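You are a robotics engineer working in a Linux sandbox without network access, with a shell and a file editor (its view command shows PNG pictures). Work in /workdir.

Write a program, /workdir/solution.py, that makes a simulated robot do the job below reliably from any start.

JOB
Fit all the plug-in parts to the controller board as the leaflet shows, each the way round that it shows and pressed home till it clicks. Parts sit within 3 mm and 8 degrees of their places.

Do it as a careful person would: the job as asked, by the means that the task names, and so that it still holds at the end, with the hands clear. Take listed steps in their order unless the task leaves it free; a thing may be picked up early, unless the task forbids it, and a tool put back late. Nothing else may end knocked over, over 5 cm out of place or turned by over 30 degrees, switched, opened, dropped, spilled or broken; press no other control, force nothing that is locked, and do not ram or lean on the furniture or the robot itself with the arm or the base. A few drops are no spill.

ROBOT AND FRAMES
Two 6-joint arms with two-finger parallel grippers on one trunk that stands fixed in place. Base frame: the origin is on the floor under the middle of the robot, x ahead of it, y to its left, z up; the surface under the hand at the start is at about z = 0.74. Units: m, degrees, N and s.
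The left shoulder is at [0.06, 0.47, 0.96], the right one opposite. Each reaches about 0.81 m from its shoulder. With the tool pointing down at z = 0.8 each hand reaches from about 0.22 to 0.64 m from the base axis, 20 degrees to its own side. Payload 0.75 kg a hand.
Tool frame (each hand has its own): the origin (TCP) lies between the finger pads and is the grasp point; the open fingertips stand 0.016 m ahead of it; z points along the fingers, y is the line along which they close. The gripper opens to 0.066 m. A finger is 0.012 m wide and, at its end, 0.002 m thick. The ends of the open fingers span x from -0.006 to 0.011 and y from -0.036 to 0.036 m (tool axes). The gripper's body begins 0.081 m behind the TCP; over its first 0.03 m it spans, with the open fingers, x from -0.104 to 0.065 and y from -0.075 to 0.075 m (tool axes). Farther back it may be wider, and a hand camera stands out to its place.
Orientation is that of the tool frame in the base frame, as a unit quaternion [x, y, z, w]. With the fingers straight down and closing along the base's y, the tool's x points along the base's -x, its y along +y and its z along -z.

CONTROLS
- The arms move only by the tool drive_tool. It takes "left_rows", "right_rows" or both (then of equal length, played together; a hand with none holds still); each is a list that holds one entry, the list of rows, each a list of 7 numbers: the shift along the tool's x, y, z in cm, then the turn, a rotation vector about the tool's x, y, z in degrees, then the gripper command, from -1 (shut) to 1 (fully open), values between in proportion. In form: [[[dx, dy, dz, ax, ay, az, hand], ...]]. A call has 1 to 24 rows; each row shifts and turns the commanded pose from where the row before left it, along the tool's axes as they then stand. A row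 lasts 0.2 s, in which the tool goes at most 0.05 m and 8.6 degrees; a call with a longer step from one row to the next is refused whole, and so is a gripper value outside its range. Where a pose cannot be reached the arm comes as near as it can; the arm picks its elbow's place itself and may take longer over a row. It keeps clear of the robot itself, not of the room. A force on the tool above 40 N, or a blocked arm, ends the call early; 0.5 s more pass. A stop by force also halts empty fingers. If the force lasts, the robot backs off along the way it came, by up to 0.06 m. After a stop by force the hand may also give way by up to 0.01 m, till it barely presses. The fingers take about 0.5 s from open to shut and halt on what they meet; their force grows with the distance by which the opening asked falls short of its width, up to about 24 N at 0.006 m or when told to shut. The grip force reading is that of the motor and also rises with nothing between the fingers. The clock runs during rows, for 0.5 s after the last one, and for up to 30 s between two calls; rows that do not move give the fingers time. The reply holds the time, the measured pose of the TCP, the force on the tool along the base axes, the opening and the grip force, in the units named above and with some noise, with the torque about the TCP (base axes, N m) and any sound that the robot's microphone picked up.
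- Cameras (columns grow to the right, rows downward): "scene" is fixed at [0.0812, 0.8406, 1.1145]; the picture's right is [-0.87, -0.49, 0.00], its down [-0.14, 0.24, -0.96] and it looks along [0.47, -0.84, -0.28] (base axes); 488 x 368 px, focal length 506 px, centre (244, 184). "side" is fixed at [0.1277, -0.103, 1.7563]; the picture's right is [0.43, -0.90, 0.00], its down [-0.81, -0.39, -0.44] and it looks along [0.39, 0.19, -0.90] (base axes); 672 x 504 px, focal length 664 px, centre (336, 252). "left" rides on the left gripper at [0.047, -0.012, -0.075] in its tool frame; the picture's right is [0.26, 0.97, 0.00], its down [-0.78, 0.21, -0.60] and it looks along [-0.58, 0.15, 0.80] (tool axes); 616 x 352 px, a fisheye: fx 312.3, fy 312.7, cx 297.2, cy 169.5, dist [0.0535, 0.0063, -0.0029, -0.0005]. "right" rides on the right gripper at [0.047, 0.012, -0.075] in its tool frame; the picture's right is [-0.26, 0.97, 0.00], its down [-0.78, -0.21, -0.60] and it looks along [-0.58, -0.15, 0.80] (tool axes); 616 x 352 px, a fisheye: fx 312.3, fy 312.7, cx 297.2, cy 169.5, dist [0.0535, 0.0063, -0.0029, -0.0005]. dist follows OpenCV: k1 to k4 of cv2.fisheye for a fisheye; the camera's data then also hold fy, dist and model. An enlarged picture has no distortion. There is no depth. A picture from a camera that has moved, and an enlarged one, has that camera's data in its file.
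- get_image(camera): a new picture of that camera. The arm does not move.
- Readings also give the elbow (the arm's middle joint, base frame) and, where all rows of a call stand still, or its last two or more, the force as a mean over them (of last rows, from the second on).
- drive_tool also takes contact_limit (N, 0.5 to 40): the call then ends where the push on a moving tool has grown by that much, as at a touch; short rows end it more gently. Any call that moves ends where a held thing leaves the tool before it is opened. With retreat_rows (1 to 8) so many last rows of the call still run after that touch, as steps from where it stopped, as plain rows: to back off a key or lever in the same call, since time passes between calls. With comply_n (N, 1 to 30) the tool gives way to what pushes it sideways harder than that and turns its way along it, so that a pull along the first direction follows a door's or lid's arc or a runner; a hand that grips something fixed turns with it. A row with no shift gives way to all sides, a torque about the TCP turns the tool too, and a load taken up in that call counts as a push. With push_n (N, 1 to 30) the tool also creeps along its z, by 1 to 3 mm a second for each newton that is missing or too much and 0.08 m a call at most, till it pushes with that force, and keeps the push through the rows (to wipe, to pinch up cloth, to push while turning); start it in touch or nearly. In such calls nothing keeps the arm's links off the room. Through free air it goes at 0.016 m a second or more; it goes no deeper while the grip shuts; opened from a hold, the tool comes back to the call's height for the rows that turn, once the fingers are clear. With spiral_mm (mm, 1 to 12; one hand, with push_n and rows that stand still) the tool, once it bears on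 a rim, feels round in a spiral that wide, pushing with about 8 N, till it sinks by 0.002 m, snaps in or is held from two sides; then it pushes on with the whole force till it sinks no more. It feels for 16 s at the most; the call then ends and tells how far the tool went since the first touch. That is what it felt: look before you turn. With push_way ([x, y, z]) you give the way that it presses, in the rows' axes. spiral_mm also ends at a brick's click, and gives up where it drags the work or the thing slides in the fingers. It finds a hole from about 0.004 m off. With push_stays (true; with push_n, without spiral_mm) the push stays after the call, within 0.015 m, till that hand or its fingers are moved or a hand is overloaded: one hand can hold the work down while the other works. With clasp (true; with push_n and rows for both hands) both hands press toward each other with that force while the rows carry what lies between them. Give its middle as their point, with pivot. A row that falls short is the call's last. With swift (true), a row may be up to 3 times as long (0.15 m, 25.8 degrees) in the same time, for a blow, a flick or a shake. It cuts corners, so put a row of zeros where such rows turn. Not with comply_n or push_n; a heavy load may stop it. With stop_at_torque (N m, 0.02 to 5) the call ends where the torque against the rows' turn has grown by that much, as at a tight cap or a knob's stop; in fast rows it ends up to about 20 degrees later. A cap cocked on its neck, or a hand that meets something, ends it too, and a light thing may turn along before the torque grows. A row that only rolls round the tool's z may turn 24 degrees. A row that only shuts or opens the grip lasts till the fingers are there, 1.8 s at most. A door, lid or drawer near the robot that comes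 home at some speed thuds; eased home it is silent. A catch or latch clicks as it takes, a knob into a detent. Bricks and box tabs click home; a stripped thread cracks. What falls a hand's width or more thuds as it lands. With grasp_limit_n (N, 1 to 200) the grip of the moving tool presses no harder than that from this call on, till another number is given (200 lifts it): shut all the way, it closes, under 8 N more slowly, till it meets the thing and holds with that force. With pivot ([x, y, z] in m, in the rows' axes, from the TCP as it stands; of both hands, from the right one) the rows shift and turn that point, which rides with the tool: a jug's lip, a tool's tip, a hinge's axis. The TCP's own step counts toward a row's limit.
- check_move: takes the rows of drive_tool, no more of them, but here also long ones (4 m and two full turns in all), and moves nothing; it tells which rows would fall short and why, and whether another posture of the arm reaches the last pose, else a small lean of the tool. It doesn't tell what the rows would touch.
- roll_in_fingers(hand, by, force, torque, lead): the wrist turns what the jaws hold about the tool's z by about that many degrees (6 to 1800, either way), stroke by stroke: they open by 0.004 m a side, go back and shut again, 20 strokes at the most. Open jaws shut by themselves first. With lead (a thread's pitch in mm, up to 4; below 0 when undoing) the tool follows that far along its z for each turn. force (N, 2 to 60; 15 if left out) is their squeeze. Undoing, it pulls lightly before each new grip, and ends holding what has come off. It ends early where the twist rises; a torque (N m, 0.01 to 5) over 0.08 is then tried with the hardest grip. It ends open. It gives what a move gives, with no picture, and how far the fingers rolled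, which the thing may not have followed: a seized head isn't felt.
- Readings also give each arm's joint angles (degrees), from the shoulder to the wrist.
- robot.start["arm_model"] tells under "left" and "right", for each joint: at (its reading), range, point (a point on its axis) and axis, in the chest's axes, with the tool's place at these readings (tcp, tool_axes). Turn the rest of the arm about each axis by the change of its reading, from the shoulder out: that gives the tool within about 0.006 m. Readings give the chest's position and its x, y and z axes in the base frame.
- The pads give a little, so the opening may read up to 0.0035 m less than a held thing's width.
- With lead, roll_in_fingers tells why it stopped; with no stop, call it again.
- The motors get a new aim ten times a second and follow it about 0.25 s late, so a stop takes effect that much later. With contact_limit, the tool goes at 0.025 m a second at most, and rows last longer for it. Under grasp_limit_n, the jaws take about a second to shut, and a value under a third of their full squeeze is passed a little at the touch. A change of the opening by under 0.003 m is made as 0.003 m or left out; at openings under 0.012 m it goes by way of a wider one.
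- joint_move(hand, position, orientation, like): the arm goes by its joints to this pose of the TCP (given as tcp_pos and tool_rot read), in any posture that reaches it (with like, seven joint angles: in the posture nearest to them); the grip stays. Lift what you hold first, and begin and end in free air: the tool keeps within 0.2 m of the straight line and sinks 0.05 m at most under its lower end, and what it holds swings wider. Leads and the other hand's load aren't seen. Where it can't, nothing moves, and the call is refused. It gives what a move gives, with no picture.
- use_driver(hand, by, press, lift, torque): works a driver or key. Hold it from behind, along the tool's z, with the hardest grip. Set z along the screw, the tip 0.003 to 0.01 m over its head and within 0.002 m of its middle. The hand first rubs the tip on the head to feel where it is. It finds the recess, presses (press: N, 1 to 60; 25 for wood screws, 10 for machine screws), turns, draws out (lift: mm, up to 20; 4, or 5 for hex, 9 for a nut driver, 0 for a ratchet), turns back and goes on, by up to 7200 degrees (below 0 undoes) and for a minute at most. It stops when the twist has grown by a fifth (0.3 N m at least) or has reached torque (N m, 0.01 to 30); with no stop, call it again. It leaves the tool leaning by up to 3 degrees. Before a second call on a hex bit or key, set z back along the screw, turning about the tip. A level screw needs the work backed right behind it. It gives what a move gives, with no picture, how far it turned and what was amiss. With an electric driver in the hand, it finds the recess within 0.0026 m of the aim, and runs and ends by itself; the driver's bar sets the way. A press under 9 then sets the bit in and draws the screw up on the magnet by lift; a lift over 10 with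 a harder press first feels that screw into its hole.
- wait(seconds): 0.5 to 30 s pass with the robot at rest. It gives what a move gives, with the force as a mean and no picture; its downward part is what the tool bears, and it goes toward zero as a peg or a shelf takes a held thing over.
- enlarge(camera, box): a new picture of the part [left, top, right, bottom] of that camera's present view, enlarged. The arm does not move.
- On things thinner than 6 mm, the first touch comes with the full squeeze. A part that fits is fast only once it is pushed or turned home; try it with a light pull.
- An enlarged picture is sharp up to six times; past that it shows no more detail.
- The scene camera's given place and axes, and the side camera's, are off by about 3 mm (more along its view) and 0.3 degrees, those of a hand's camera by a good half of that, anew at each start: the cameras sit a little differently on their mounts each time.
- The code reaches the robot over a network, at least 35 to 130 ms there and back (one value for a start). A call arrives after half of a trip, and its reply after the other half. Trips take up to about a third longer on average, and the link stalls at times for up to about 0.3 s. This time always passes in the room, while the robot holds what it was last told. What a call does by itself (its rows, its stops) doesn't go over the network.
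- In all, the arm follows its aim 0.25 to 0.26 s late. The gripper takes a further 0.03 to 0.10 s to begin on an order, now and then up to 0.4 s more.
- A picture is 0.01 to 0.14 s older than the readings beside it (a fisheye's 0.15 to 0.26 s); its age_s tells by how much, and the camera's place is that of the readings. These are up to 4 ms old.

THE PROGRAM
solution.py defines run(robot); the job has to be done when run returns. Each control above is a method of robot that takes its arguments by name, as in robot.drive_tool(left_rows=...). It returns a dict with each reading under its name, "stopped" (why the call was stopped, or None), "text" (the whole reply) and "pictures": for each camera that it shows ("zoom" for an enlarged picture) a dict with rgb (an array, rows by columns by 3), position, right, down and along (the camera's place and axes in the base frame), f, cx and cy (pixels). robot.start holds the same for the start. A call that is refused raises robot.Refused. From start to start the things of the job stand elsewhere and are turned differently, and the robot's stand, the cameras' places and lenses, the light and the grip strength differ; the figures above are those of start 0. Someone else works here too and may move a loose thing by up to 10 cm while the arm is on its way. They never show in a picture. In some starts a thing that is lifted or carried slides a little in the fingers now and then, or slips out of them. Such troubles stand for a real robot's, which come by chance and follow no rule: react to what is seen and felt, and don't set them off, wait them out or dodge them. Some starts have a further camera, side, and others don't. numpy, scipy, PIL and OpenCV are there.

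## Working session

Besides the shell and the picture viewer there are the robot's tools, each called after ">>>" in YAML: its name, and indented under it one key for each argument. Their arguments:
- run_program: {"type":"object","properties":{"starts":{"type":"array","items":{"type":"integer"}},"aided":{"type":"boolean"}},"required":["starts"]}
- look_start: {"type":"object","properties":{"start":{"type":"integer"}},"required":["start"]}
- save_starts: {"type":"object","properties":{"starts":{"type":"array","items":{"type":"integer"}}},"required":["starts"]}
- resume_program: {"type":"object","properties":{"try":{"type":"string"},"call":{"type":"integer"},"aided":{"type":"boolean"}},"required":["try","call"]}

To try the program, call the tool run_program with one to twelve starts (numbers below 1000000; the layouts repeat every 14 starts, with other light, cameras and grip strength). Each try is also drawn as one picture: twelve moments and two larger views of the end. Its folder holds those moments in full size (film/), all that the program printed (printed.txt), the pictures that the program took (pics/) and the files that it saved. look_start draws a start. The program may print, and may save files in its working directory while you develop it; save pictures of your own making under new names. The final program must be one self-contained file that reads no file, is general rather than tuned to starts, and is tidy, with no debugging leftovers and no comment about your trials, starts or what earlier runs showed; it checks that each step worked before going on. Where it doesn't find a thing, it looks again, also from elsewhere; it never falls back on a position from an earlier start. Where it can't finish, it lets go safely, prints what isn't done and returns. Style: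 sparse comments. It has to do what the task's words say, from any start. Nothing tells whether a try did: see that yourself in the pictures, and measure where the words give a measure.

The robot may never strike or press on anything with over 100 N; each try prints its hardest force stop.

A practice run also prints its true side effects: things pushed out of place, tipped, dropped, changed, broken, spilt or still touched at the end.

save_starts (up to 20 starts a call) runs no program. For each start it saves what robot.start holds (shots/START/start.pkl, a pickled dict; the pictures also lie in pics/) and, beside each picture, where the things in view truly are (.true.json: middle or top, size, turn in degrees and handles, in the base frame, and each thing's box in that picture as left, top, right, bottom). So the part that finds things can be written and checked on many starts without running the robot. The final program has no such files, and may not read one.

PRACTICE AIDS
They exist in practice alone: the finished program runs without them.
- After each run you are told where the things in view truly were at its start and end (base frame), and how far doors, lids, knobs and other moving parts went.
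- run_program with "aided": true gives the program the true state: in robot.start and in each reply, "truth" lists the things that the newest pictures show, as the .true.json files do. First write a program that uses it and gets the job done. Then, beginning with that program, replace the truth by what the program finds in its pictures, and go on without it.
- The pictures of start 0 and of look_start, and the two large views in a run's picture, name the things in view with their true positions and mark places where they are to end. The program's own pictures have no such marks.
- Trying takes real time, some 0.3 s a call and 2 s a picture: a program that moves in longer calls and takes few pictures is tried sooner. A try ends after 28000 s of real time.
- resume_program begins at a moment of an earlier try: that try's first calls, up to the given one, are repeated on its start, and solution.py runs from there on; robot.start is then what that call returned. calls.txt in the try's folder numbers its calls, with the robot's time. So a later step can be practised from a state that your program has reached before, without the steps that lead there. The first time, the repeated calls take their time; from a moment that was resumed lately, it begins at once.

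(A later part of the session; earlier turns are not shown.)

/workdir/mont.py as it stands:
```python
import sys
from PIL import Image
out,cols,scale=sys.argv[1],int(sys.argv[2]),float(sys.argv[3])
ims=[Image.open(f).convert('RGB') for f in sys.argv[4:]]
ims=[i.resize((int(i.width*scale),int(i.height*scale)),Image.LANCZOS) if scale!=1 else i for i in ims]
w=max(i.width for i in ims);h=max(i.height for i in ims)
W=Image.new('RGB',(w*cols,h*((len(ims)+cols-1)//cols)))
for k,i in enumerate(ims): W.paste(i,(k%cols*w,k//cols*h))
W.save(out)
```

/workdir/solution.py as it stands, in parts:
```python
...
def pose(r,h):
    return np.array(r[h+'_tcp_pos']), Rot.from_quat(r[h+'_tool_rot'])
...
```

View /workdir/tmp/a.png

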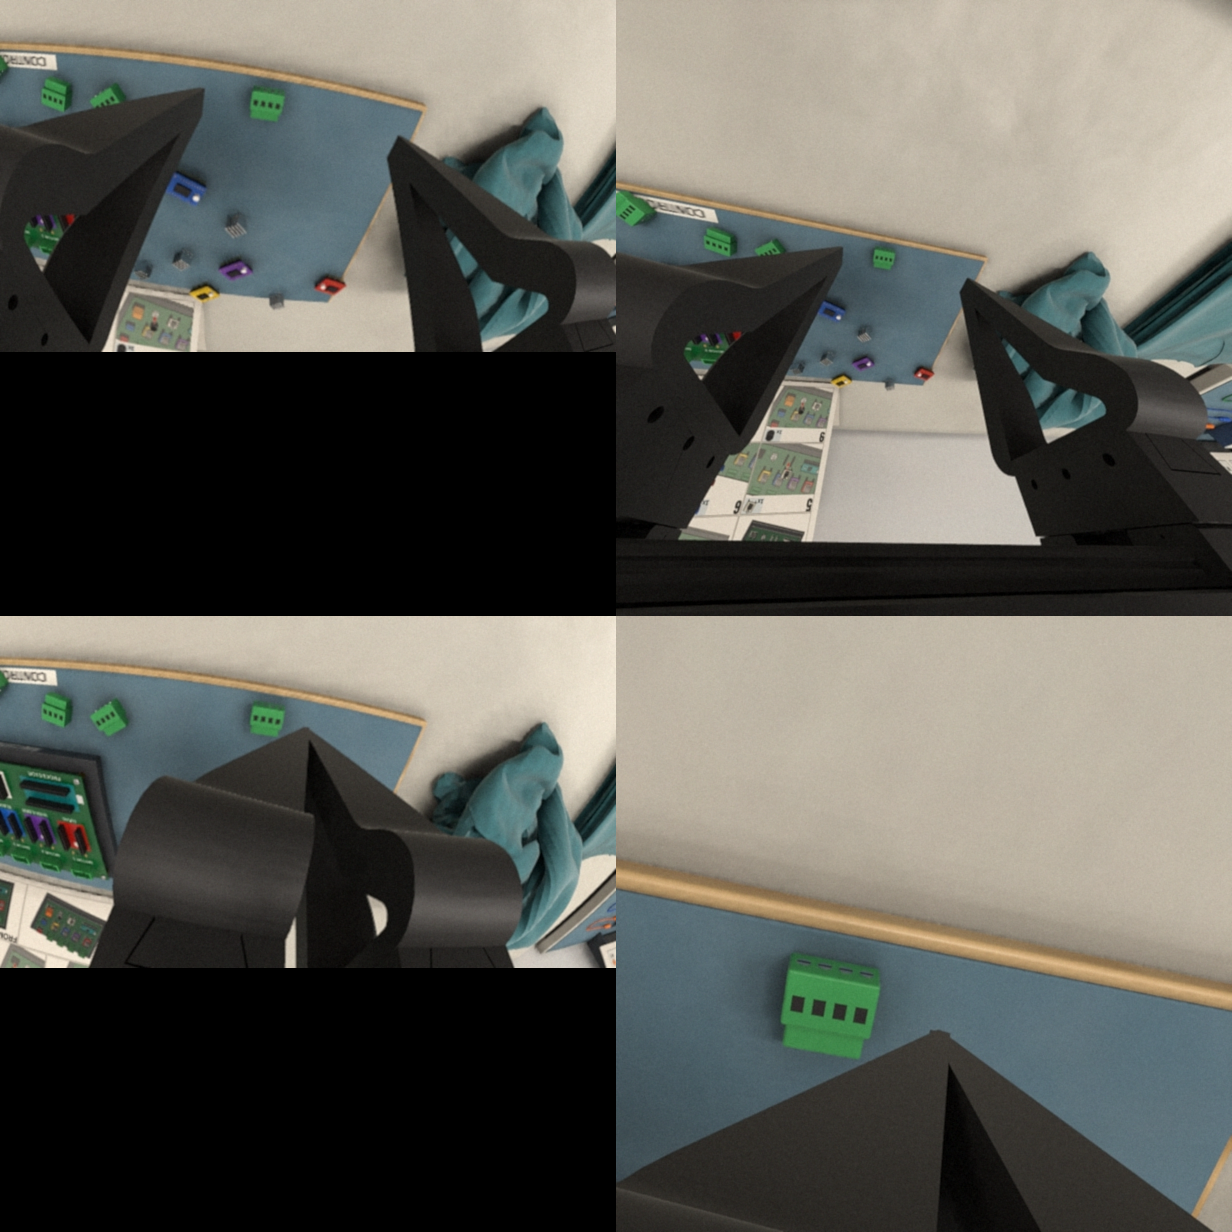

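```bash
cd /workdir; mkdir -p src exp
cat > src/base.py <<'E'
import numpy as np
import cv2
from scipy.spatial.transform import Rotation

RAD = np.pi / 180
X, Y, Z = np.eye(3)


def unit(v):
    v = np.asarray(v, float)
    return v / np.linalg.norm(v)


def rot(v):
    return cv2.Rodrigues(np.asarray(v, float))[0]


def rotvec(R):
    return Rotation.from_matrix(R[:3, :3]).as_rotvec()


def frame(R=None, p=None):
    T = np.eye(4)
    if R is not None:
        T[:3, :3] = R
    if p is not None:
        T[:3, 3] = p
    return T


def inv(T):
    return frame(T[:3, :3].T, -T[:3, :3].T @ T[:3, 3])


def apply(T, pts):
    return np.asarray(pts, float) @ T[:3, :3].T + T[:3, 3]


def shifted(T, d):
    return frame(None, d) @ T


def rx(a):
    c, s = np.cos(a), np.sin(a)
    return np.array([[1, 0, 0], [0, c, -s], [0, s, c]])


def ry(a):
    c, s = np.cos(a), np.sin(a)
    return np.array([[c, 0, s], [0, 1, 0], [-s, 0, c]])


def rz(a):
    c, s = np.cos(a), np.sin(a)
    return np.array([[c, -s, 0], [s, c, 0], [0, 0, 1]])


def wrap(a):
    return (a + np.pi) % (2 * np.pi) - np.pi


def blend(A, B, t):
    R = A[:3, :3] @ rot(t * rotvec(A[:3, :3].T @ B[:3, :3]))
    return frame(R, A[:3, 3] + t * (B[:3, 3] - A[:3, 3]))


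def gap(A, B):
    return np.linalg.norm(A[:3, 3] - B[:3, 3]), np.linalg.norm(rotvec(A[:3, :3].T @ B[:3, :3]))


class Chain:
    """Kinematics of one arm; q is waist, shoulder, elbow, forearm roll, wrist pitch, wrist roll."""
    USED = [0, 1, 3, 4, 5, 6]
    TOOL = ry(np.pi / 2)

    def __init__(self, model, chest):
        pts, axes = np.array(model['point']), np.array(model['axis'])
        self.side = np.sign(axes[0][2])
        self.signs = np.array([self.side, 1, 1, self.side, 1, self.side])
        self.limits = np.array(model['range'])[self.USED] * RAD
        self.shoulder = pts[1] + chest
        upper = pts[3] - pts[1]
        self.l1 = np.linalg.norm(upper)
        self.l2 = np.linalg.norm(pts[5] - pts[3])
        self.l3 = np.linalg.norm(np.array(model['tcp']) - pts[5])
        self.bend = np.arccos(upper[2] / self.l1) - model['at'][1] * RAD

    def links(self, q):
        a = q * self.signs
        R1 = rz(a[0])
        elbow = self.shoulder + self.l1 * (R1 @ ry(a[1] + self.bend))[:, 2]
        R3 = R1 @ ry(a[1] + a[2] - np.pi / 2)
        wrist = elbow + self.l2 * R3[:, 0]
        R = R3 @ rx(a[3]) @ ry(a[4]) @ rx(a[5]) @ self.TOOL
        return elbow, wrist, frame(R, wrist + self.l3 * R[:, 2])

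    def fk(self, q):
        return self.links(q)[2]

    def ik(self, T, margin=0.0):
        """All postures for the tool pose T that stay the margin inside the joint ranges."""
        w = T[:3, 3] - self.l3 * T[:3, 2] - self.shoulder
        d = np.linalg.norm(w)
        if not 0.1 < d < self.l1 + self.l2 - 1e-4:
            return []
        waist = np.arctan2(w[1], w[0])
        drop = np.arctan2(np.hypot(w[0], w[1]), w[2])
        upper = drop - np.arccos((self.l1 ** 2 + d * d - self.l2 ** 2) / (2 * self.l1 * d))
        fore = drop + np.arccos((self.l2 ** 2 + d * d - self.l1 ** 2) / (2 * self.l2 * d))
        M = (rz(waist) @ ry(fore - np.pi / 2)).T @ T[:3, :3] @ self.TOOL.T
        found = []
        for s in (1, -1):
            a = [waist, upper - self.bend, fore - upper + self.bend, np.arctan2(s * M[1, 0], -s * M[2, 0]),
                 s * np.arccos(np.clip(M[0, 0], -1, 1)), np.arctan2(s * M[0, 1], s * M[0, 2])]
            q = np.array(a) * self.signs
            if np.all(q > self.limits[:, 0] + margin) and np.all(q < self.limits[:, 1] - margin):
                found.append(q)
        return found

    def nearest(self, T, like, margin=0.0):
        found = self.ik(T, margin)
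        return min(found, key=lambda q: np.abs(q - like).sum()) if found else None

    def jacobian(self, q):
        T = self.fk(q)
        J = np.zeros((6, 6))
        for i in range(6):
            U = self.fk(q + 1e-5 * np.eye(6)[i])
            J[:3, i] = (U[:3, 3] - T[:3, 3]) / 1e-5
            D = U[:3, :3] @ T[:3, :3].T
            J[3:, i] = np.array([D[2, 1], D[0, 2], D[1, 0]]) / 1e-5
        return J
E
cat > exp/devarm.py <<'E'
import pickle, time
np.set_printoptions(precision=4,suppress=True,linewidth=200)
LOG=[]
class DArm:
    def __init__(s, robot, h):
        s.robot,s.h=robot,h
        s.chain=Chain(robot.start['arm_model'][h], np.array([0,0,0.96]))
        s.read(robot.start); s.cmd=s.pose.copy(); s.qc=s.q.copy(); s.grip=1.0
    def read(s,r):
        s.r=r
        s.pose=frame(Rotation.from_quat(r[s.h+'_tool_rot']).as_matrix(), r[s.h+'_tcp_pos'])
        s.q=np.array(r[s.h+'_joint angles'])[Chain.USED]*RAD
    def rows(s,poses,grip=None,**kw):
        if grip is not None: s.grip=grip
        for k in range(0,len(poses),24):
            rows=[]
            for T in poses[k:k+24]:
                D=inv(s.cmd)@T
                rows.append([*(D[:3,3]*100).tolist(),*(rotvec(D)/RAD).tolist(),s.grip]); s.cmd=T.copy()
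            r=s.robot.drive_tool(**{s.h+'_rows':[rows]},**kw); s.read(r)
            q=s.chain.nearest(s.cmd,s.qc)
            if q is not None: s.qc=q
            LOG.append(dict(kind='move',h=s.h,cmd=s.cmd.copy(),qc=s.qc.copy(),r={k:v for k,v in r.items() if k not in('truth',)}))
            if r['stopped']: print('STOP',r['stopped']); break
        return r
    def line(s,T,step=0.03,hold=1,**kw):
        d,a=gap(s.cmd,T); n=int(max(1,np.ceil(max(d/step,a/(7*RAD)))))
        A=s.cmd.copy()
        return s.rows([blend(A,T,(i+1)/n) for i in range(n)]+[T]*hold,**kw)
    def joints(s,q,hold=1,**kw):
        q0=s.qc.copy(); n=1
        while True:
            P=[s.chain.fk(q0+(q-q0)*i/n) for i in range(n+1)]
            g=np.array([gap(a,b) for a,b in zip(P,P[1:])])
            if g[:,0].max()<0.04 and g[:,1].max()<7.5*RAD and np.abs(q-q0).max()/n<12*RAD: break
            n+=1
        s.qc=q.copy()
        return s.rows(P[1:]+[P[-1]]*hold,**kw)
    def go(s,T,**kw):
        q=s.chain.nearest(T,s.qc,3*RAD)
        if q is None: print('unreachable',T[:3,3]); return None
        return s.joints(q,**kw)
    def pic(s,box=None,tag='',cam=None):
        cam=cam or s.h
        r=s.robot.enlarge(camera=cam,box=box) if box is not None else s.robot.get_image(camera=cam)
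        p=list(r['pictures'].values())[0]
        LOG.append(dict(kind='pic',h=s.h,cam=cam,tag=tag,pic=p,cmd=s.cmd.copy(),q=s.q.copy(),qc=s.qc.copy(),pose=s.pose.copy(),truth=r.get('truth'),r={k:v for k,v in s.r.items() if k!='truth'}))
        return p
def tool(p,az,tilt,roll=0):
    return frame(rz(az*RAD)@ry(np.pi-tilt*RAD)@rz(roll*RAD),p)
def save(): pickle.dump(LOG,open('log.pkl','wb'))
E
cat > mk.sh <<'E'
#!/bin/bash
cat "$@" > /workdir/solution.py && python3 -m py_compile /workdir/solution.py
E
chmod +x mk.sh
cat > tmp/t.py <<'E'
exec(open('src/base.py').read())
import pickle
np.set_printoptions(precision=4,suppress=True,linewidth=200)
for i in (0,5):
  s=pickle.load(open(f'shots/{i}/start.pkl','rb'))
  for h in ('left','right'):
    m=s['arm_model'][h]; c=Chain(m,np.array([0,0,.96])); q=np.array(m['at'])[Chain.USED]*RAD
    print(c.l1,c.l2,c.l3,c.bend/RAD); print(c.fk(q)[:3]); print(m['tcp'],m['tool_axes']); print(q/RAD,[x/RAD for x in c.ik(c.fk(q))])
E
python3 tmp/t.py
```

```text
0.3059061457375448 0.29997458225656387 0.1997417082133824 11.23687854461315
[[-0.9998  0.0022 -0.0179  0.3896]
 [ 0.002   0.9999  0.0106  0.2778]
 [ 0.0179  0.0106 -0.9998  1.009 ]]
[0.3896, 0.2778, 0.0489] [[-0.9999, 0.0013, 0.0171], [0.0015, 0.9999, 0.0107], [-0.017, 0.0107, -0.9998]]
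[30.25  5.66 92.78 -0.01 82.75 30.13] [array([30.25,  5.66, 92.78, -0.01, 82.75, 30.13])]
0.3058724080396923 0.30002814867941974 0.19975252188645828 11.226010712909106
[[-0.9999 -0.0079 -0.014   0.345 ]
 [-0.0076  0.9998 -0.0185 -0.0704]
 [ 0.0142 -0.0184 -0.9997  1.0296]]
[0.3451, -0.0704, 0.0696] [[-0.9999, -0.0068, 0.0133], [-0.0071, 0.9998, -0.0185], [-0.0132, -0.0186, -0.9997]]
[54.49 29.01 54.13  0.04 98.19 54.05] [array([54.49, 29.01, 54.13,  0.04, 98.19, 54.05])]
0.30585856208384943 0.30000363331133173 0.1997438860140655 11.222149226553293
[[-0.9999  0.0041 -0.0164  0.3471]
 [ 0.0039  0.9999  0.0135  0.2333]
 [ 0.0165  0.0135 -0.9998  1.0699]]
[0.3471, 0.2332, 0.1099] [[-0.9999, 0.0032, 0.0156], [0.0034, 0.9999, 0.0135], [-0.0156, 0.0135, -0.9998]]
[39.51  3.29 84.13  0.   93.8  39.28] [array([39.51,  3.29, 84.13,  0.  , 93.8 , 39.28])]
0.30586926946000964 0.3000043499684629 0.19974979349175806 11.227774235152609
[[-0.9998 -0.0082 -0.0165  0.3986]
 [-0.0079  0.9999 -0.0149 -0.119 ]
 [ 0.0166 -0.0147 -0.9998  0.965 ]]
[0.3986, -0.119, 0.005] [[-0.9998, -0.0072, 0.0159], [-0.0074, 0.9999, -0.0148], [-0.0158, -0.0149, -0.9998]]
[45.99 28.1  68.01  0.09 85.16 45.52] [array([45.99, 28.1 , 68.01,  0.09, 85.16, 45.52])]
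```

```bash
cd /workdir; cat > exp/e1.py <<'E'
def zoomat(A,cam,p,size,tag):
    c=A.robot.start['pictures'][cam]; d=np.array(p)-c['position']; z=d@c['along']
    u=c['cx']+c['f']*(d@c['right'])/z; v=c['cy']+c['f']*(d@c['down'])/z; h=size/2*c['f']/z
    H,W=c['rgb'].shape[:2]
    A.pic([int(max(0,u-h*1.33)),int(max(0,v-h)),int(min(W,u+h*1.33)),int(min(H,v+h))],tag,cam)
def run(robot):
    L,R=DArm(robot,'left'),DArm(robot,'right')
    R.go(tool([0.35,-0.4,1.0],0,0))
    # gripper side-on and face-on to the scene camera
    for az,g in ((-60+90,1),(-60,1),(-60,-0.3),(-60,-1)):
        L.go(tool([0.36,0.36,0.93],az,0),grip=g,hold=3)
        zoomat(L,'scene',[0.36,0.36,1.0],0.22,'grip')
        zoomat(L,'scene',[0.36,0.36,0.94],0.08,'tips')
    L.grip=1
    for p,az,t in (([0.50,0.12,0.86],-38,20),([0.52,0.07,0.84],-40,25),([0.54,0.04,0.84],-40,30),([0.47,0.03,0.84],-10,15),([0.44,0.12,0.84],-45,40),([0.47,0.10,0.83],-70,30)):
        if L.go(tool(p,az,t),hold=3) is None: continue
        L.pic([160,0,440,280],'board'); L.pic([220,40,380,200],'board2')
    L.go(tool([0.35,0.4,1.0],0,0))
    for p,az,t in (([0.50,-0.06,0.86],42,20),([0.53,-0.04,0.84],42,25),([0.46,-0.04,0.84],10,15),([0.47,-0.06,0.84],45,40)):
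        if R.go(tool(p,az,t),hold=3) is None: continue
        R.pic([160,0,440,280],'board'); R.pic([220,40,380,200],'board2')
    save()
E
./mk.sh src/base.py exp/devarm.py exp/e1.py
```

```text
(no output)
```

>>> run_program:
  starts: [0]
  aided: true

```text
start 0: the program ran to its end; ended at 43 s after 44 calls; force stops 0; side effects: none; picture: runs/006_start0/film.png
truly, at the start (base frame, m): controller board middle [0.559, 0.03, 0.772], turned -90.0 degrees; red driver module middle [0.631, 0.382, 0.759], turned 159.0 degrees; heat sink middle [0.547, 0.268, 0.76], turned 129.0 degrees; green terminal plug middle [0.445, 0.16, 0.758], turned -56.0 degrees; purple driver module middle [0.617, 0.273, 0.759], turned 42.0 degrees; heat sink middle [0.673, 0.327, 0.76], turned 122.0 degrees; green terminal plug middle [0.424, 0.044, 0.758], turned 131.0 degrees; blue driver module middle [0.513, 0.221, 0.759], turned -23.0 degrees; heat sink middle [0.611, 0.216, 0.76], turned 135.0 degrees; green terminal plug middle [0.442, 0.112, 0.758], turned 76.0 degrees; yellow driver module middle [0.673, 0.24, 0.759], turned 44.0 degrees; heat sink middle [0.643, 0.169, 0.76], turned -150.0 degrees; green terminal plug middle [0.428, 0.276, 0.758], turned -90.0 degrees; teal processor module middle [0.614, -0.166, 0.759], turned 124.0 degrees; white regulator module middle [0.646, -0.303, 0.761], turned -125.0 degrees; orange relay middle [0.509, -0.191, 0.76], turned 132.0 degrees
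truly, at the end (base frame, m): controller board middle [0.559, 0.03, 0.772], turned -90.0 degrees; red driver module middle [0.631, 0.382, 0.759], turned 159.0 degrees; heat sink middle [0.547, 0.268, 0.76], turned 129.0 degrees; green terminal plug middle [0.445, 0.16, 0.758], turned -56.0 degrees; purple driver module middle [0.617, 0.273, 0.759], turned 42.0 degrees; heat sink middle [0.673, 0.327, 0.76], turned 122.0 degrees; green terminal plug middle [0.424, 0.044, 0.758], turned 131.0 degrees; blue driver module middle [0.513, 0.221, 0.759], turned -23.0 degrees; heat sink middle [0.611, 0.216, 0.76], turned 135.0 degrees; green terminal plug middle [0.442, 0.112, 0.758], turned 76.0 degrees; yellow driver module middle [0.673, 0.24, 0.759], turned 44.0 degrees; heat sink middle [0.643, 0.169, 0.76], turned -150.0 degrees; green terminal plug middle [0.428, 0.276, 0.758], turned -90.0 degrees; teal processor module middle [0.614, -0.166, 0.759], turned 124.0 degrees; white regulator module middle [0.646, -0.303, 0.761], turned -125.0 degrees; orange relay middle [0.509, -0.191, 0.76], turned 132.0 degrees
```

```bash
cd /workdir; d=$(ls -d runs/* | tail -1); ls $d; fs=($(ls $d/pics/*zoom.png)); echo ${#fs[@]}; python3 mont.py tmp/a.png 3 1 ${fs[@]:0:8}; python3 mont.py tmp/b.png 3 0.75 ${fs[@]:8:6}
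```

```text
calls.txt
film
film.png
log.pkl
pics
printed.txt
solution.py
28
```

View /workdir/tmp/a.png

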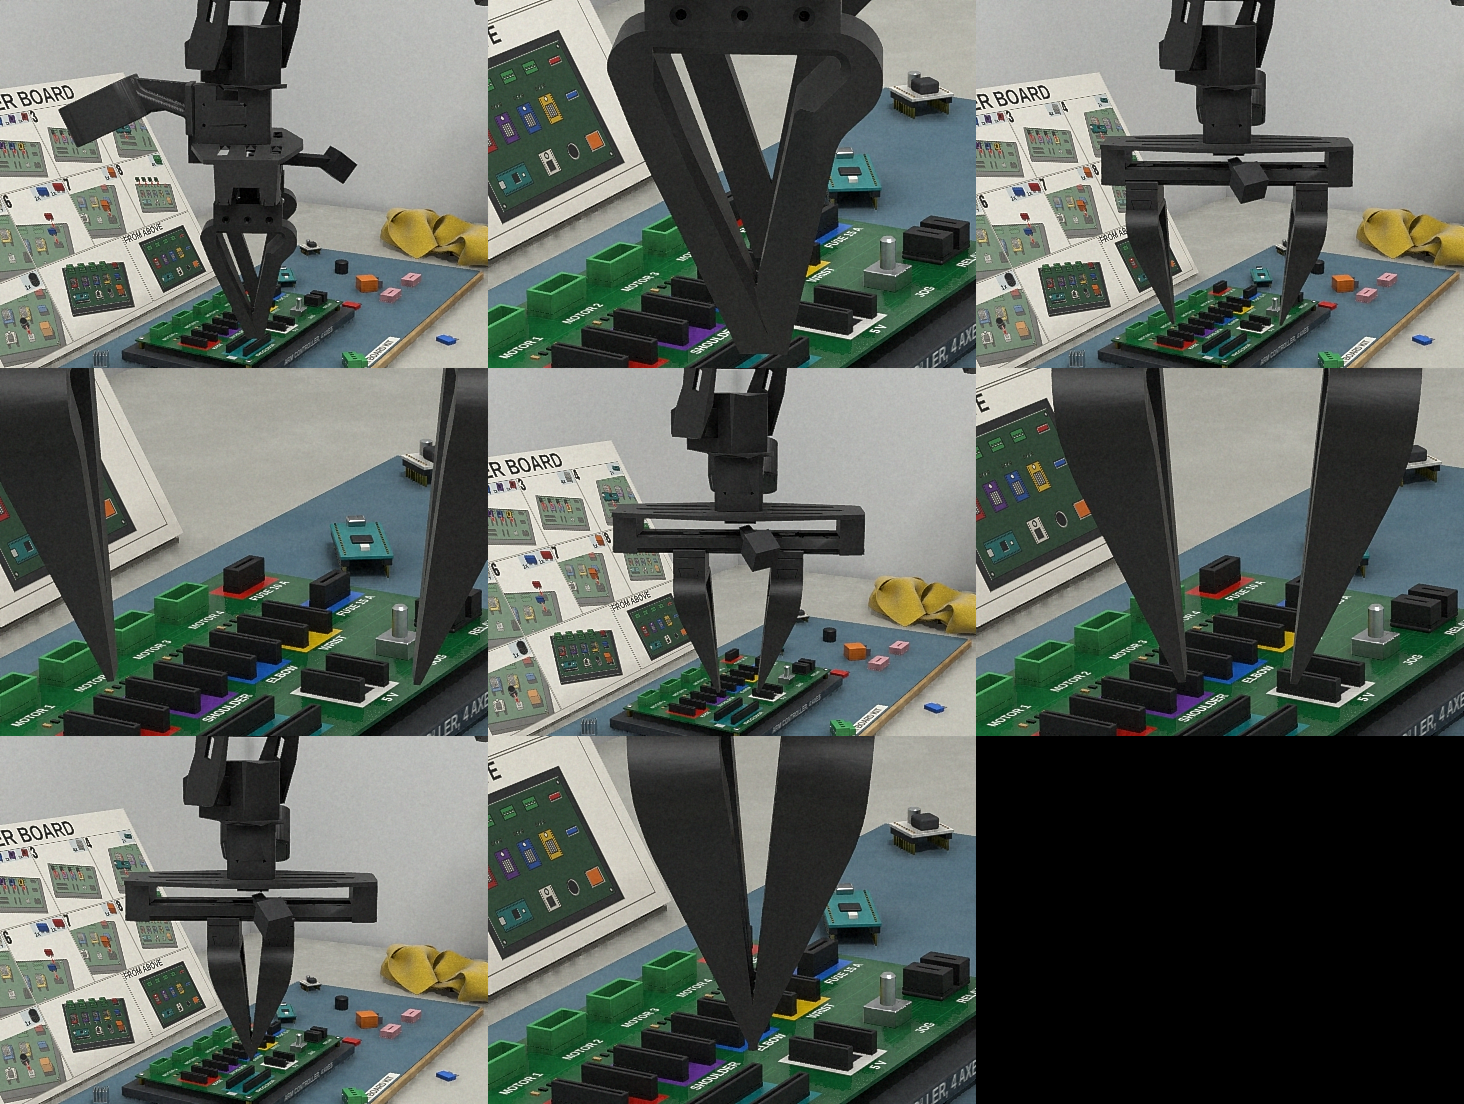

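View /workdir/tmp/b.png

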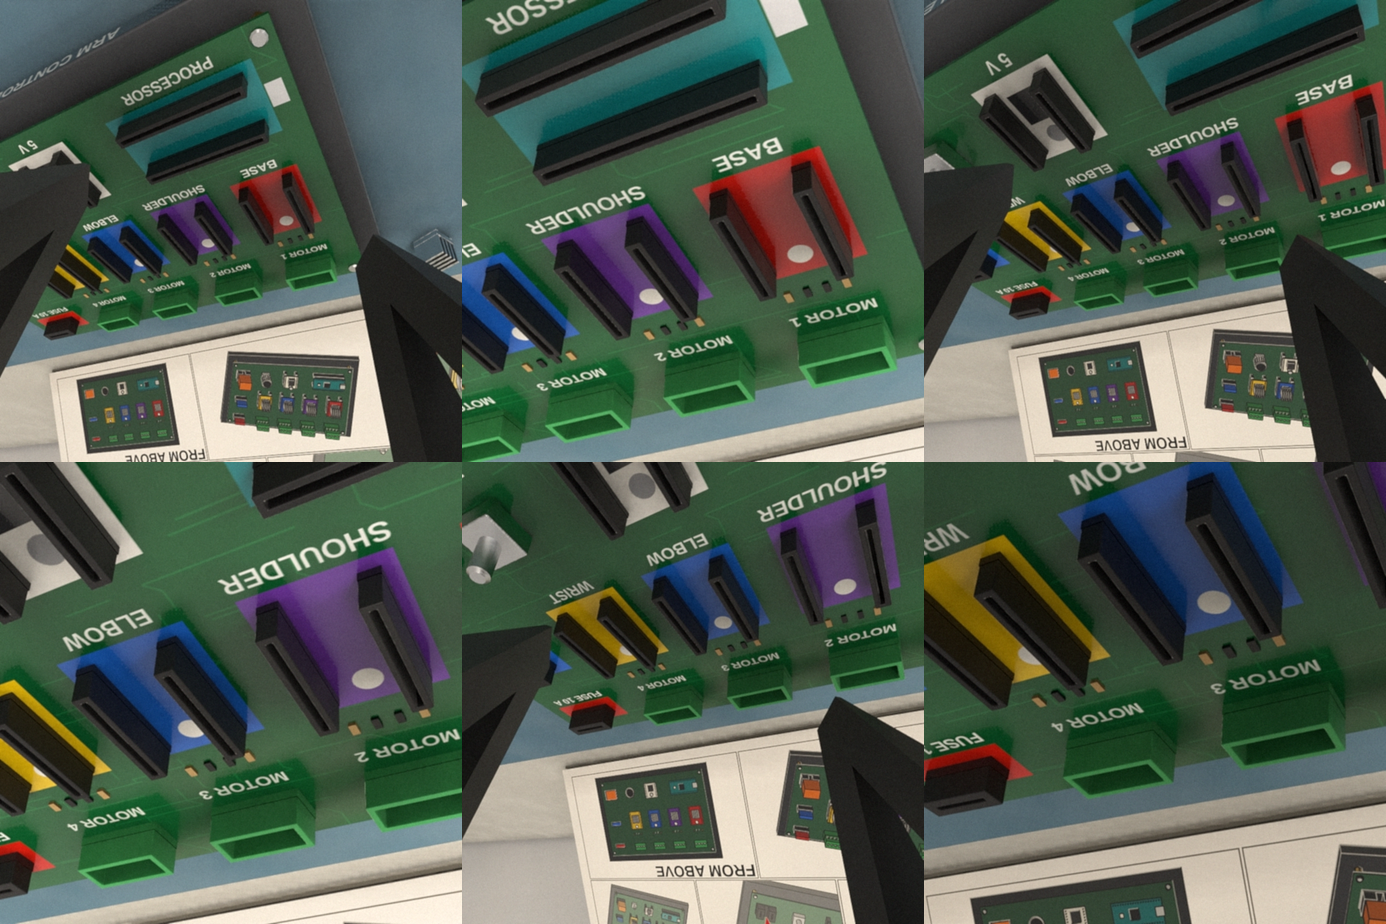

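```bash
cd /workdir; cat > dev.py <<'E'
exec(open('/workdir/src/base.py').read())
import json, pickle, glob
from PIL import Image
np.set_printoptions(precision=4,suppress=True,linewidth=200)
def loadpic(f):
    p={k:(np.array(v) if isinstance(v,list) else v) for k,v in json.load(open(f[:-4]+'.json')).items()}
    p['rgb']=np.array(Image.open(f).convert('RGB')); return p
def camT(p):
    R=np.stack([p['right'],p['down'],p['along']],1); u,_,v=np.linalg.svd(R)
    return frame(u@v,p['position'])
def proj(p,pts,T=None):
    c=apply(inv(camT(p) if T is None else T),pts)
    return np.stack([p['cx']+p['f']*c[...,0]/c[...,2],p['cy']+p['f']*c[...,1]/c[...,2]],-1)
def back(p,uv,z,T=None):
    T=camT(p) if T is None else T; uv=np.array(uv,float)
    d=np.stack([(uv[...,0]-p['cx'])/p['f'],(uv[...,1]-p['cy'])/p['f'],np.ones(uv.shape[:-1])],-1)@T[:3,:3].T
    return T[:3,3]+d*((z-T[2,3])/d[...,2])[...,None]
def tri(obs):
    A=np.zeros((3,3));b=np.zeros(3)
    for p,uv in obs:
        T=camT(p); d=unit(T[:3,:3]@[(uv[0]-p['cx'])/p['f'],(uv[1]-p['cy'])/p['f'],1]); M=np.eye(3)-np.outer(d,d); A+=M;b+=M@T[:3,3]
    return np.linalg.solve(A,b)
def lastrun(): return sorted(glob.glob('/workdir/runs/*'))[-1]
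E
cat > tmp/t.py <<'E'
exec(open('dev.py').read())
B=frame(rz(-np.pi/2),[0.559,0.03,0.752])
a=loadpic('runs/003_start2/pics/001_zoom.png'); b=loadpic('runs/003_start2/pics/002_zoom.png'); c=loadpic('runs/002_start0/pics/013_zoom.png')
print(apply(inv(B),tri([(a,(178,257)),(c,(882-672,696-504))]))*1000)
print(apply(inv(B),tri([(a,(452,251)),(c,(1079-672,781-504))]))*1000)
for z in (0.773,):
  for nm,p,pts in (('a',a,dict(dot0=(178,257),dot1=(315,254),dot2=(452,251),dot3=(588,248),redTL=(128,237),redBR=(230,352),pcbTL=(91,95),tealTL=(129,409),tealTR=(330,406),whTL=(400,402),whTR=(500,401),usb=(118,459))),
     ('b',b,dict(dot3=(980-672,192),pcbTR=(1195-672,24),pcbBR=(1217-672,470),fr0=(1074-672,56),fr1=(1179-672,107),fb0=(1080-672,187),fb1=(1185-672,238),w0=(791-672,346),w1=(895-672,446),teal1=(724-672,447),wdot=(842-672,370),wsq0=(824-672,390),wsq1=(863-672,428)))):
    for k,uv in pts.items(): print(nm,k,apply(inv(B),back(p,uv,z))*1000)
print('z=.781')
for nm,p,pts in (('a',a,dict(s0=(138,239),s1=(153,338),s2=(204,238),s3=(219,337),p0=(143,412),p1=(316,426),p2=(144,477),p3=(317,491),m0=(135,112),m1=(216,146),r0=(410,405),r1=(426,487),r2=(477,404),r3=(493,486))),
   ('b',b,dict(f0=(1090-672,60),f1=(1166-672,85),g0=(1095-672,191),g1=(1172-672,215),r0=(1100-672,351),r1=(1135-672,404),r2=(1153-672,350),r3=(1189-672,403),j0=(973-672,364),j1=(1021-672,405),shaft=(1001-672,374)))):
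    for k,uv in pts.items(): print(nm,k,apply(inv(B),back(p,uv,0.781))*1000)
print(apply(inv(B),back(a,(60,77),0.767))*1000)
E
python3 tmp/t.py
```

```text
[-77.5831  13.0896  31.1925]
[ 1.6027 13.0628 31.3787]
a dot0 [-76.873   17.5659  21.    ]
a dot1 [-36.8067  17.673   21.    ]
a dot2 [ 3.2725 17.7802 21.    ]
a dot3 [43.0721 17.8933 21.    ]
a redTL [-91.425  23.947  21.   ]
a redBR [-62.1258 -11.4738  21.    ]
a pcbTL [-101.8769   67.7649   21.    ]
a tealTL [-91.6813 -27.9863  21.    ]
a tealTR [-33.3812 -28.2603  21.    ]
a whTL [-13.0516 -27.4714  21.    ]
a whTR [ 15.9637 -27.7552  21.    ]
a usb [-95.0201 -42.8397  21.    ]
b dot3 [43.0721 17.8933 21.    ]
b pcbTR [108.2898  68.1862  21.    ]
b pcbBR [108.5121 -66.8002  21.    ]
b fr0 [72.1932 59.0102 21.    ]
b fr1 [102.4283  42.6925  21.    ]
b fb0 [72.3781 18.8267 21.    ]
b fb1 [102.4008   2.7332  21.    ]
b w0 [-13.3417 -27.4656  21.    ]
b w1 [ 15.9359 -57.8382  21.    ]
b teal1 [-33.4088 -57.1427  21.    ]
b wdot [  1.2569 -34.9361  21.    ]
b wsq0 [ -4.1139 -40.7951  21.    ]
b wsq1 [  6.8535 -52.3178  21.    ]
z=.781
a s0 [-88.1687  20.8079  29.    ]
a s1 [-84.1643  -9.052   29.    ]
a s2 [-68.9976  20.725   29.    ]
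a s3 [-65.0943  -9.1361  29.    ]
a p0 [-87.302  -31.0436  29.    ]
a p1 [-37.6082 -36.1953  29.    ]
a p2 [-87.2324 -50.2745  29.    ]
a p3 [-37.7098 -55.3942  29.    ]
a m0 [-88.6192  59.4856  29.    ]
a m1 [-65.0916  48.6085  29.    ]
a r0 [-10.4254 -30.5099  29.    ]
a r1 [ -6.4477 -54.8447  29.    ]
a r2 [  8.8683 -30.6005  29.    ]
a r3 [ 12.7623 -54.9363  29.    ]
b f0 [75.9519 54.9518 29.    ]
b f1 [97.834  46.8614 29.    ]
b g0 [75.8126 15.0939 29.    ]
b g1 [97.8445  7.409  29.    ]
b r0 [ 75.3266 -32.8275  29.    ]
b r1 [ 84.737  -48.7143  29.    ]
b r2 [ 90.5932 -32.8373  29.    ]
b r3 [100.2482 -48.7307  29.    ]
b j0 [ 38.6442 -35.9488  29.    ]
b j1 [ 52.0084 -48.3519  29.    ]
b shaft [ 46.5926 -39.073   29.    ]
[-111.3583   75.6598   15.    ]
```

```bash
cd /workdir; cat > tmp/t.py <<'E'
exec(open('dev.py').read())
p=loadpic('shots/0/pics/000_side.png')
for k,uv,z in (('knob',(535,336),.765),('bluefuse',(401,409),.745),('pink',(516,391),.76)): print(k,back(p,uv,z))
p=loadpic('shots/4/pics/000_side.png')
for k,uv,z in (('knob',(78,252),.765),('bluefuse',(247,172),.745),('redfuse',(167,145),.745),('pink',(145,201),.76),('pink',(187,213),.76)): print(k,back(p,uv,z))
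p=loadpic('shots/8/pics/000_side.png')
for k,uv,z in (('knob',(129,441),.75),('bluefuse',(162,319),.745),('redfuse',(161,348),.755)): print(k,back(p,uv,z))
E
python3 tmp/t.py
cat >> exp/devarm.py <<'E'
def zoomat(A,cam,p,size,tag):
    c=A.robot.start['pictures'][cam]; d=np.array(p)-c['position']; z=d@c['along']
    u=c['cx']+c['f']*(d@c['right'])/z; v=c['cy']+c['f']*(d@c['down'])/z; h=size/2*c['f']/z
    H,W=c['rgb'].shape[:2]
    b=[int(max(0,u-h*1.33)),int(max(0,v-h)),int(min(W,u+h*1.33)),int(min(H,v+h))]
    if b[2]-b[0]>10 and b[3]-b[1]>10: A.pic(b,tag,cam)
def closeup(A,p,tag,views=((0,10),(35,25),(-35,35))):
    p=np.array(p); d=p-A.chain.shoulder; az=np.arctan2(d[1],d[0])/RAD
    for da,t in views:
        for tt in (t,t+8,t+16,t+24):
            T=tool(p,az+da,tt); T=T@frame(None,[0.014,0,-0.036])
            if A.chain.nearest(T,A.qc,3*RAD) is not None: break
        else: continue
        A.go(shifted(T,[0,0,0.03]),hold=0); A.line(T,hold=2)
        A.pic([215,45,395,225],tag)
    A.line(shifted(A.cmd,[0,0,0.05]),hold=0)
E
cat > exp/e2.py <<'E'
def run(robot):
    L,R=DArm(robot,'left'),DArm(robot,'right')
    T=robot.start['truth']
    from itertools import count
    if abs(T[0]['yaw']+176)<2:
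        for p,n in (([0.52,0.34,0.759],'driver'),([0.546,0.255,0.76],'sink'),([0.448,0.317,0.758],'plug'),([0.515,0.232,0.76],'sink'),([0.438,0.147,0.758],'plug')):
            closeup(L,p,n)
        L.go(tool([0.35,0.4,1.0],0,0))
        for p,n in (([0.605,-0.141,0.759],'cpu'),([0.52,-0.26,0.761],'reg'),([0.526,-0.131,0.76],'relay'),([0.583,-0.305,0.76],'knob'),([0.385,-0.107,0.745],'fuse'),([0.476,-0.17,0.76],'stand')):
            closeup(R,p,n)
    save()
E

```

```text
knob [ 0.5658 -0.2375  0.765 ]
bluefuse [ 0.3752 -0.0934  0.745 ]
pink [ 0.472  -0.2397  0.76  ]
knob [ 0.5796 -0.3034  0.765 ]
bluefuse [ 0.3799 -0.1061  0.745 ]
redfuse [ 0.373  -0.2424  0.745 ]
pink [ 0.4744 -0.2374  0.76  ]
pink [ 0.4741 -0.1692  0.76  ]
knob [ 0.5117 -0.3667  0.75  ]
bluefuse [ 0.379  -0.2109  0.745 ]
redfuse [ 0.4227 -0.2403  0.755 ]
```

```bash
cd /workdir; ./mk.sh src/base.py exp/devarm.py exp/e2.py
```

```text
(no output)
```

>>> run_program:
  starts: [4]
  aided: true

```text
start 4: the program ran to its end; ended at 153 s after 111 calls; force stops 0; side effects: none; picture: runs/007_start4/film.png
truly, at the start (base frame, m): controller board middle [0.576, 0.007, 0.772], turned -176.0 degrees; red driver module middle [0.64, 0.38, 0.759], turned 158.0 degrees; heat sink middle [0.594, 0.297, 0.76], turned 157.0 degrees; green terminal plug middle [0.448, 0.317, 0.758], turned 68.0 degrees; purple driver module middle [0.52, 0.34, 0.759], turned -111.0 degrees; heat sink middle [0.546, 0.255, 0.76], turned -127.0 degrees; green terminal plug middle [0.438, 0.147, 0.758], turned 21.0 degrees; blue driver module middle [0.637, 0.22, 0.759], turned 26.0 degrees; heat sink middle [0.515, 0.232, 0.76], turned 167.0 degrees; green terminal plug middle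 [0.482, 0.18, 0.758], turned 71.0 degrees; yellow driver module middle [0.674, 0.149, 0.759], turned -16.0 degrees; heat sink middle [0.613, 0.174, 0.76], turned -108.0 degrees; green terminal plug middle [0.437, -0.122, 0.758], turned -148.0 degrees; teal processor module middle [0.605, -0.141, 0.759], turned 18.0 degrees; white regulator module middle [0.52, -0.26, 0.761], turned 121.0 degrees; orange relay middle [0.526, -0.131, 0.76], turned 158.0 degrees
truly, at the end (base frame, m): controller board middle [0.576, 0.007, 0.772], turned -176.0 degrees; red driver module middle [0.64, 0.38, 0.759], turned 158.0 degrees; heat sink middle [0.594, 0.297, 0.76], turned 157.0 degrees; green terminal plug middle [0.448, 0.317, 0.758], turned 68.0 degrees; purple driver module middle [0.52, 0.34, 0.759], turned -111.0 degrees; heat sink middle [0.546, 0.255, 0.76], turned -127.0 degrees; green terminal plug middle [0.438, 0.147, 0.758], turned 22.0 degrees; blue driver module middle [0.637, 0.22, 0.759], turned 26.0 degrees; heat sink middle [0.515, 0.232, 0.76], turned 167.0 degrees; green terminal plug middle [0.482, 0.18, 0.758], turned 71.0 degrees; yellow driver module middle [0.674, 0.149, 0.759], turned -16.0 degrees; heat sink middle [0.613, 0.174, 0.76], turned -108.0 degrees; green terminal plug middle [0.437, -0.122, 0.758], turned -148.0 degrees; teal processor module middle [0.605, -0.141, 0.759], turned 18.0 degrees; white regulator module middle [0.52, -0.26, 0.761], turned 121.0 degrees; orange relay middle [0.526, -0.131, 0.76], turned 158.0 degrees
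```

```bash
cd /workdir; d=$(ls -d runs/* | tail -1); echo $d; fs=($(ls $d/pics/*zoom.png)); echo ${#fs[@]}; python3 mont.py tmp/a.png 5 0.5 ${fs[@]:0:15}; python3 mont.py tmp/b.png 6 0.42 ${fs[@]:15:18}
```

```text
runs/007_start4
33
```

View /workdir/tmp/a.png

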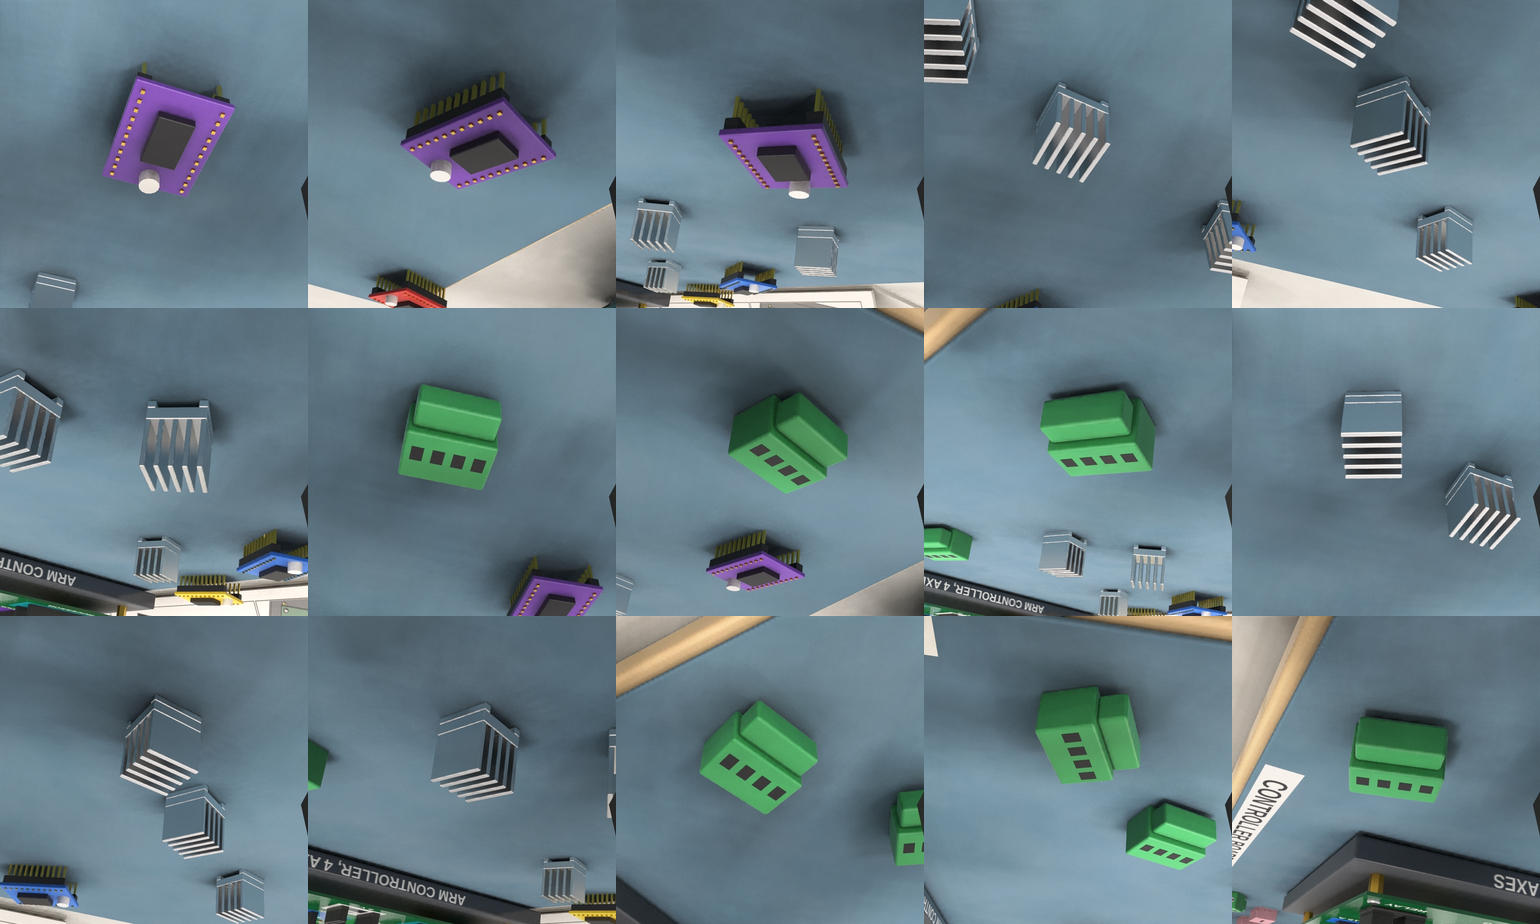

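View /workdir/tmp/b.png

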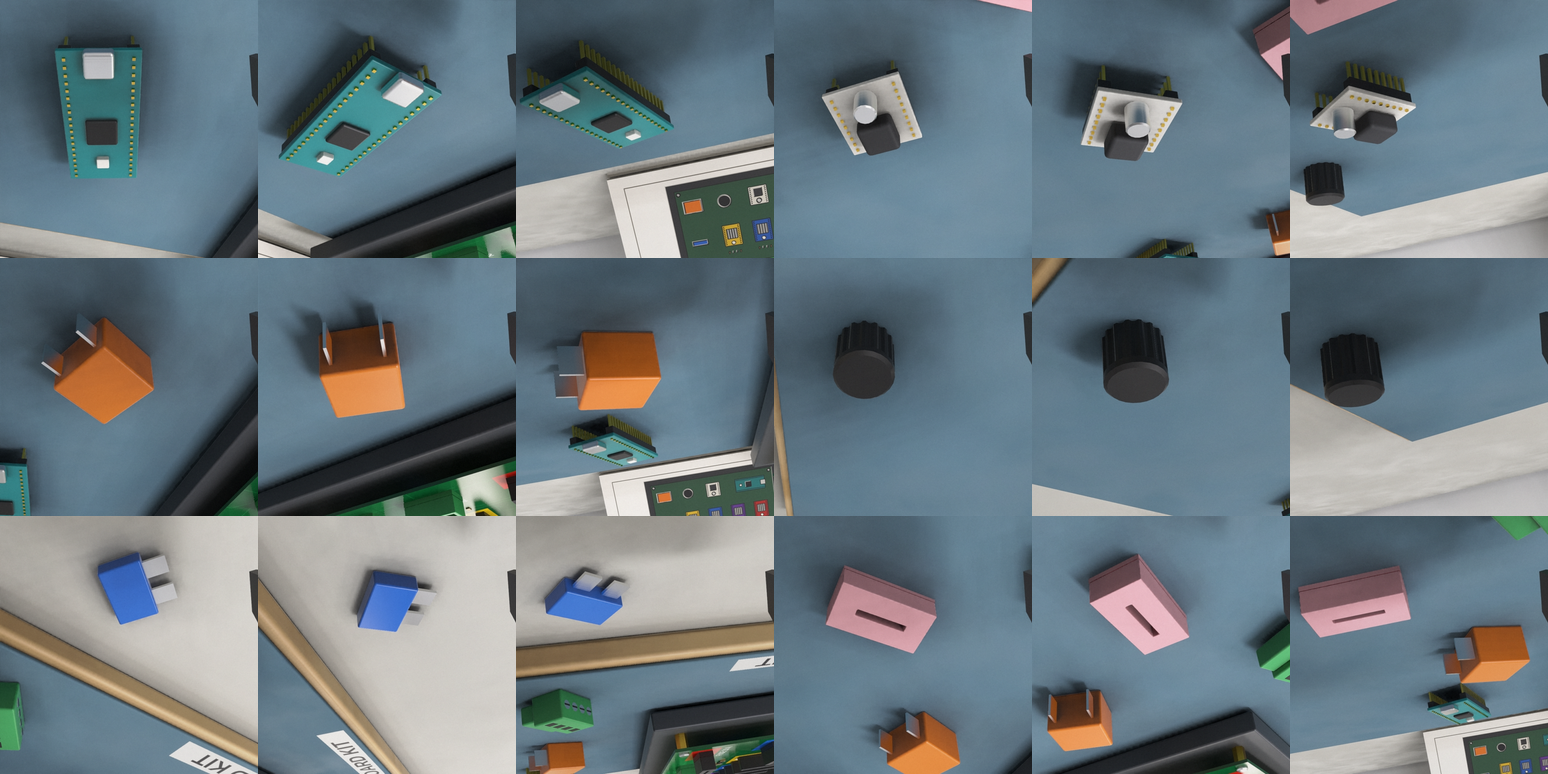

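```bash
cd /workdir; cat > exp/e2.py <<'E'
def run(robot):
    t0=time.time()
    L,R=DArm(robot,'left'),DArm(robot,'right')
    for t in robot.start['truth'][1:]:
        if t['tilt']!=(90 if t['name'][:5] in('green','orang') else 0):
            A=L if t['centre'][1]>0 else R
            closeup(A,t['centre'],t['name'],((0,10),(25,30)))
    if abs(robot.start['truth'][0]['yaw']-133)<2: closeup(R,[0.5117,-0.3667,0.75],'knob',((0,5),(25,30)))
    save(); print(time.strftime('%X',time.gmtime(t0)),time.time()-t0)
E
./mk.sh src/base.py exp/devarm.py exp/e2.py
```

```text
(no output)
```

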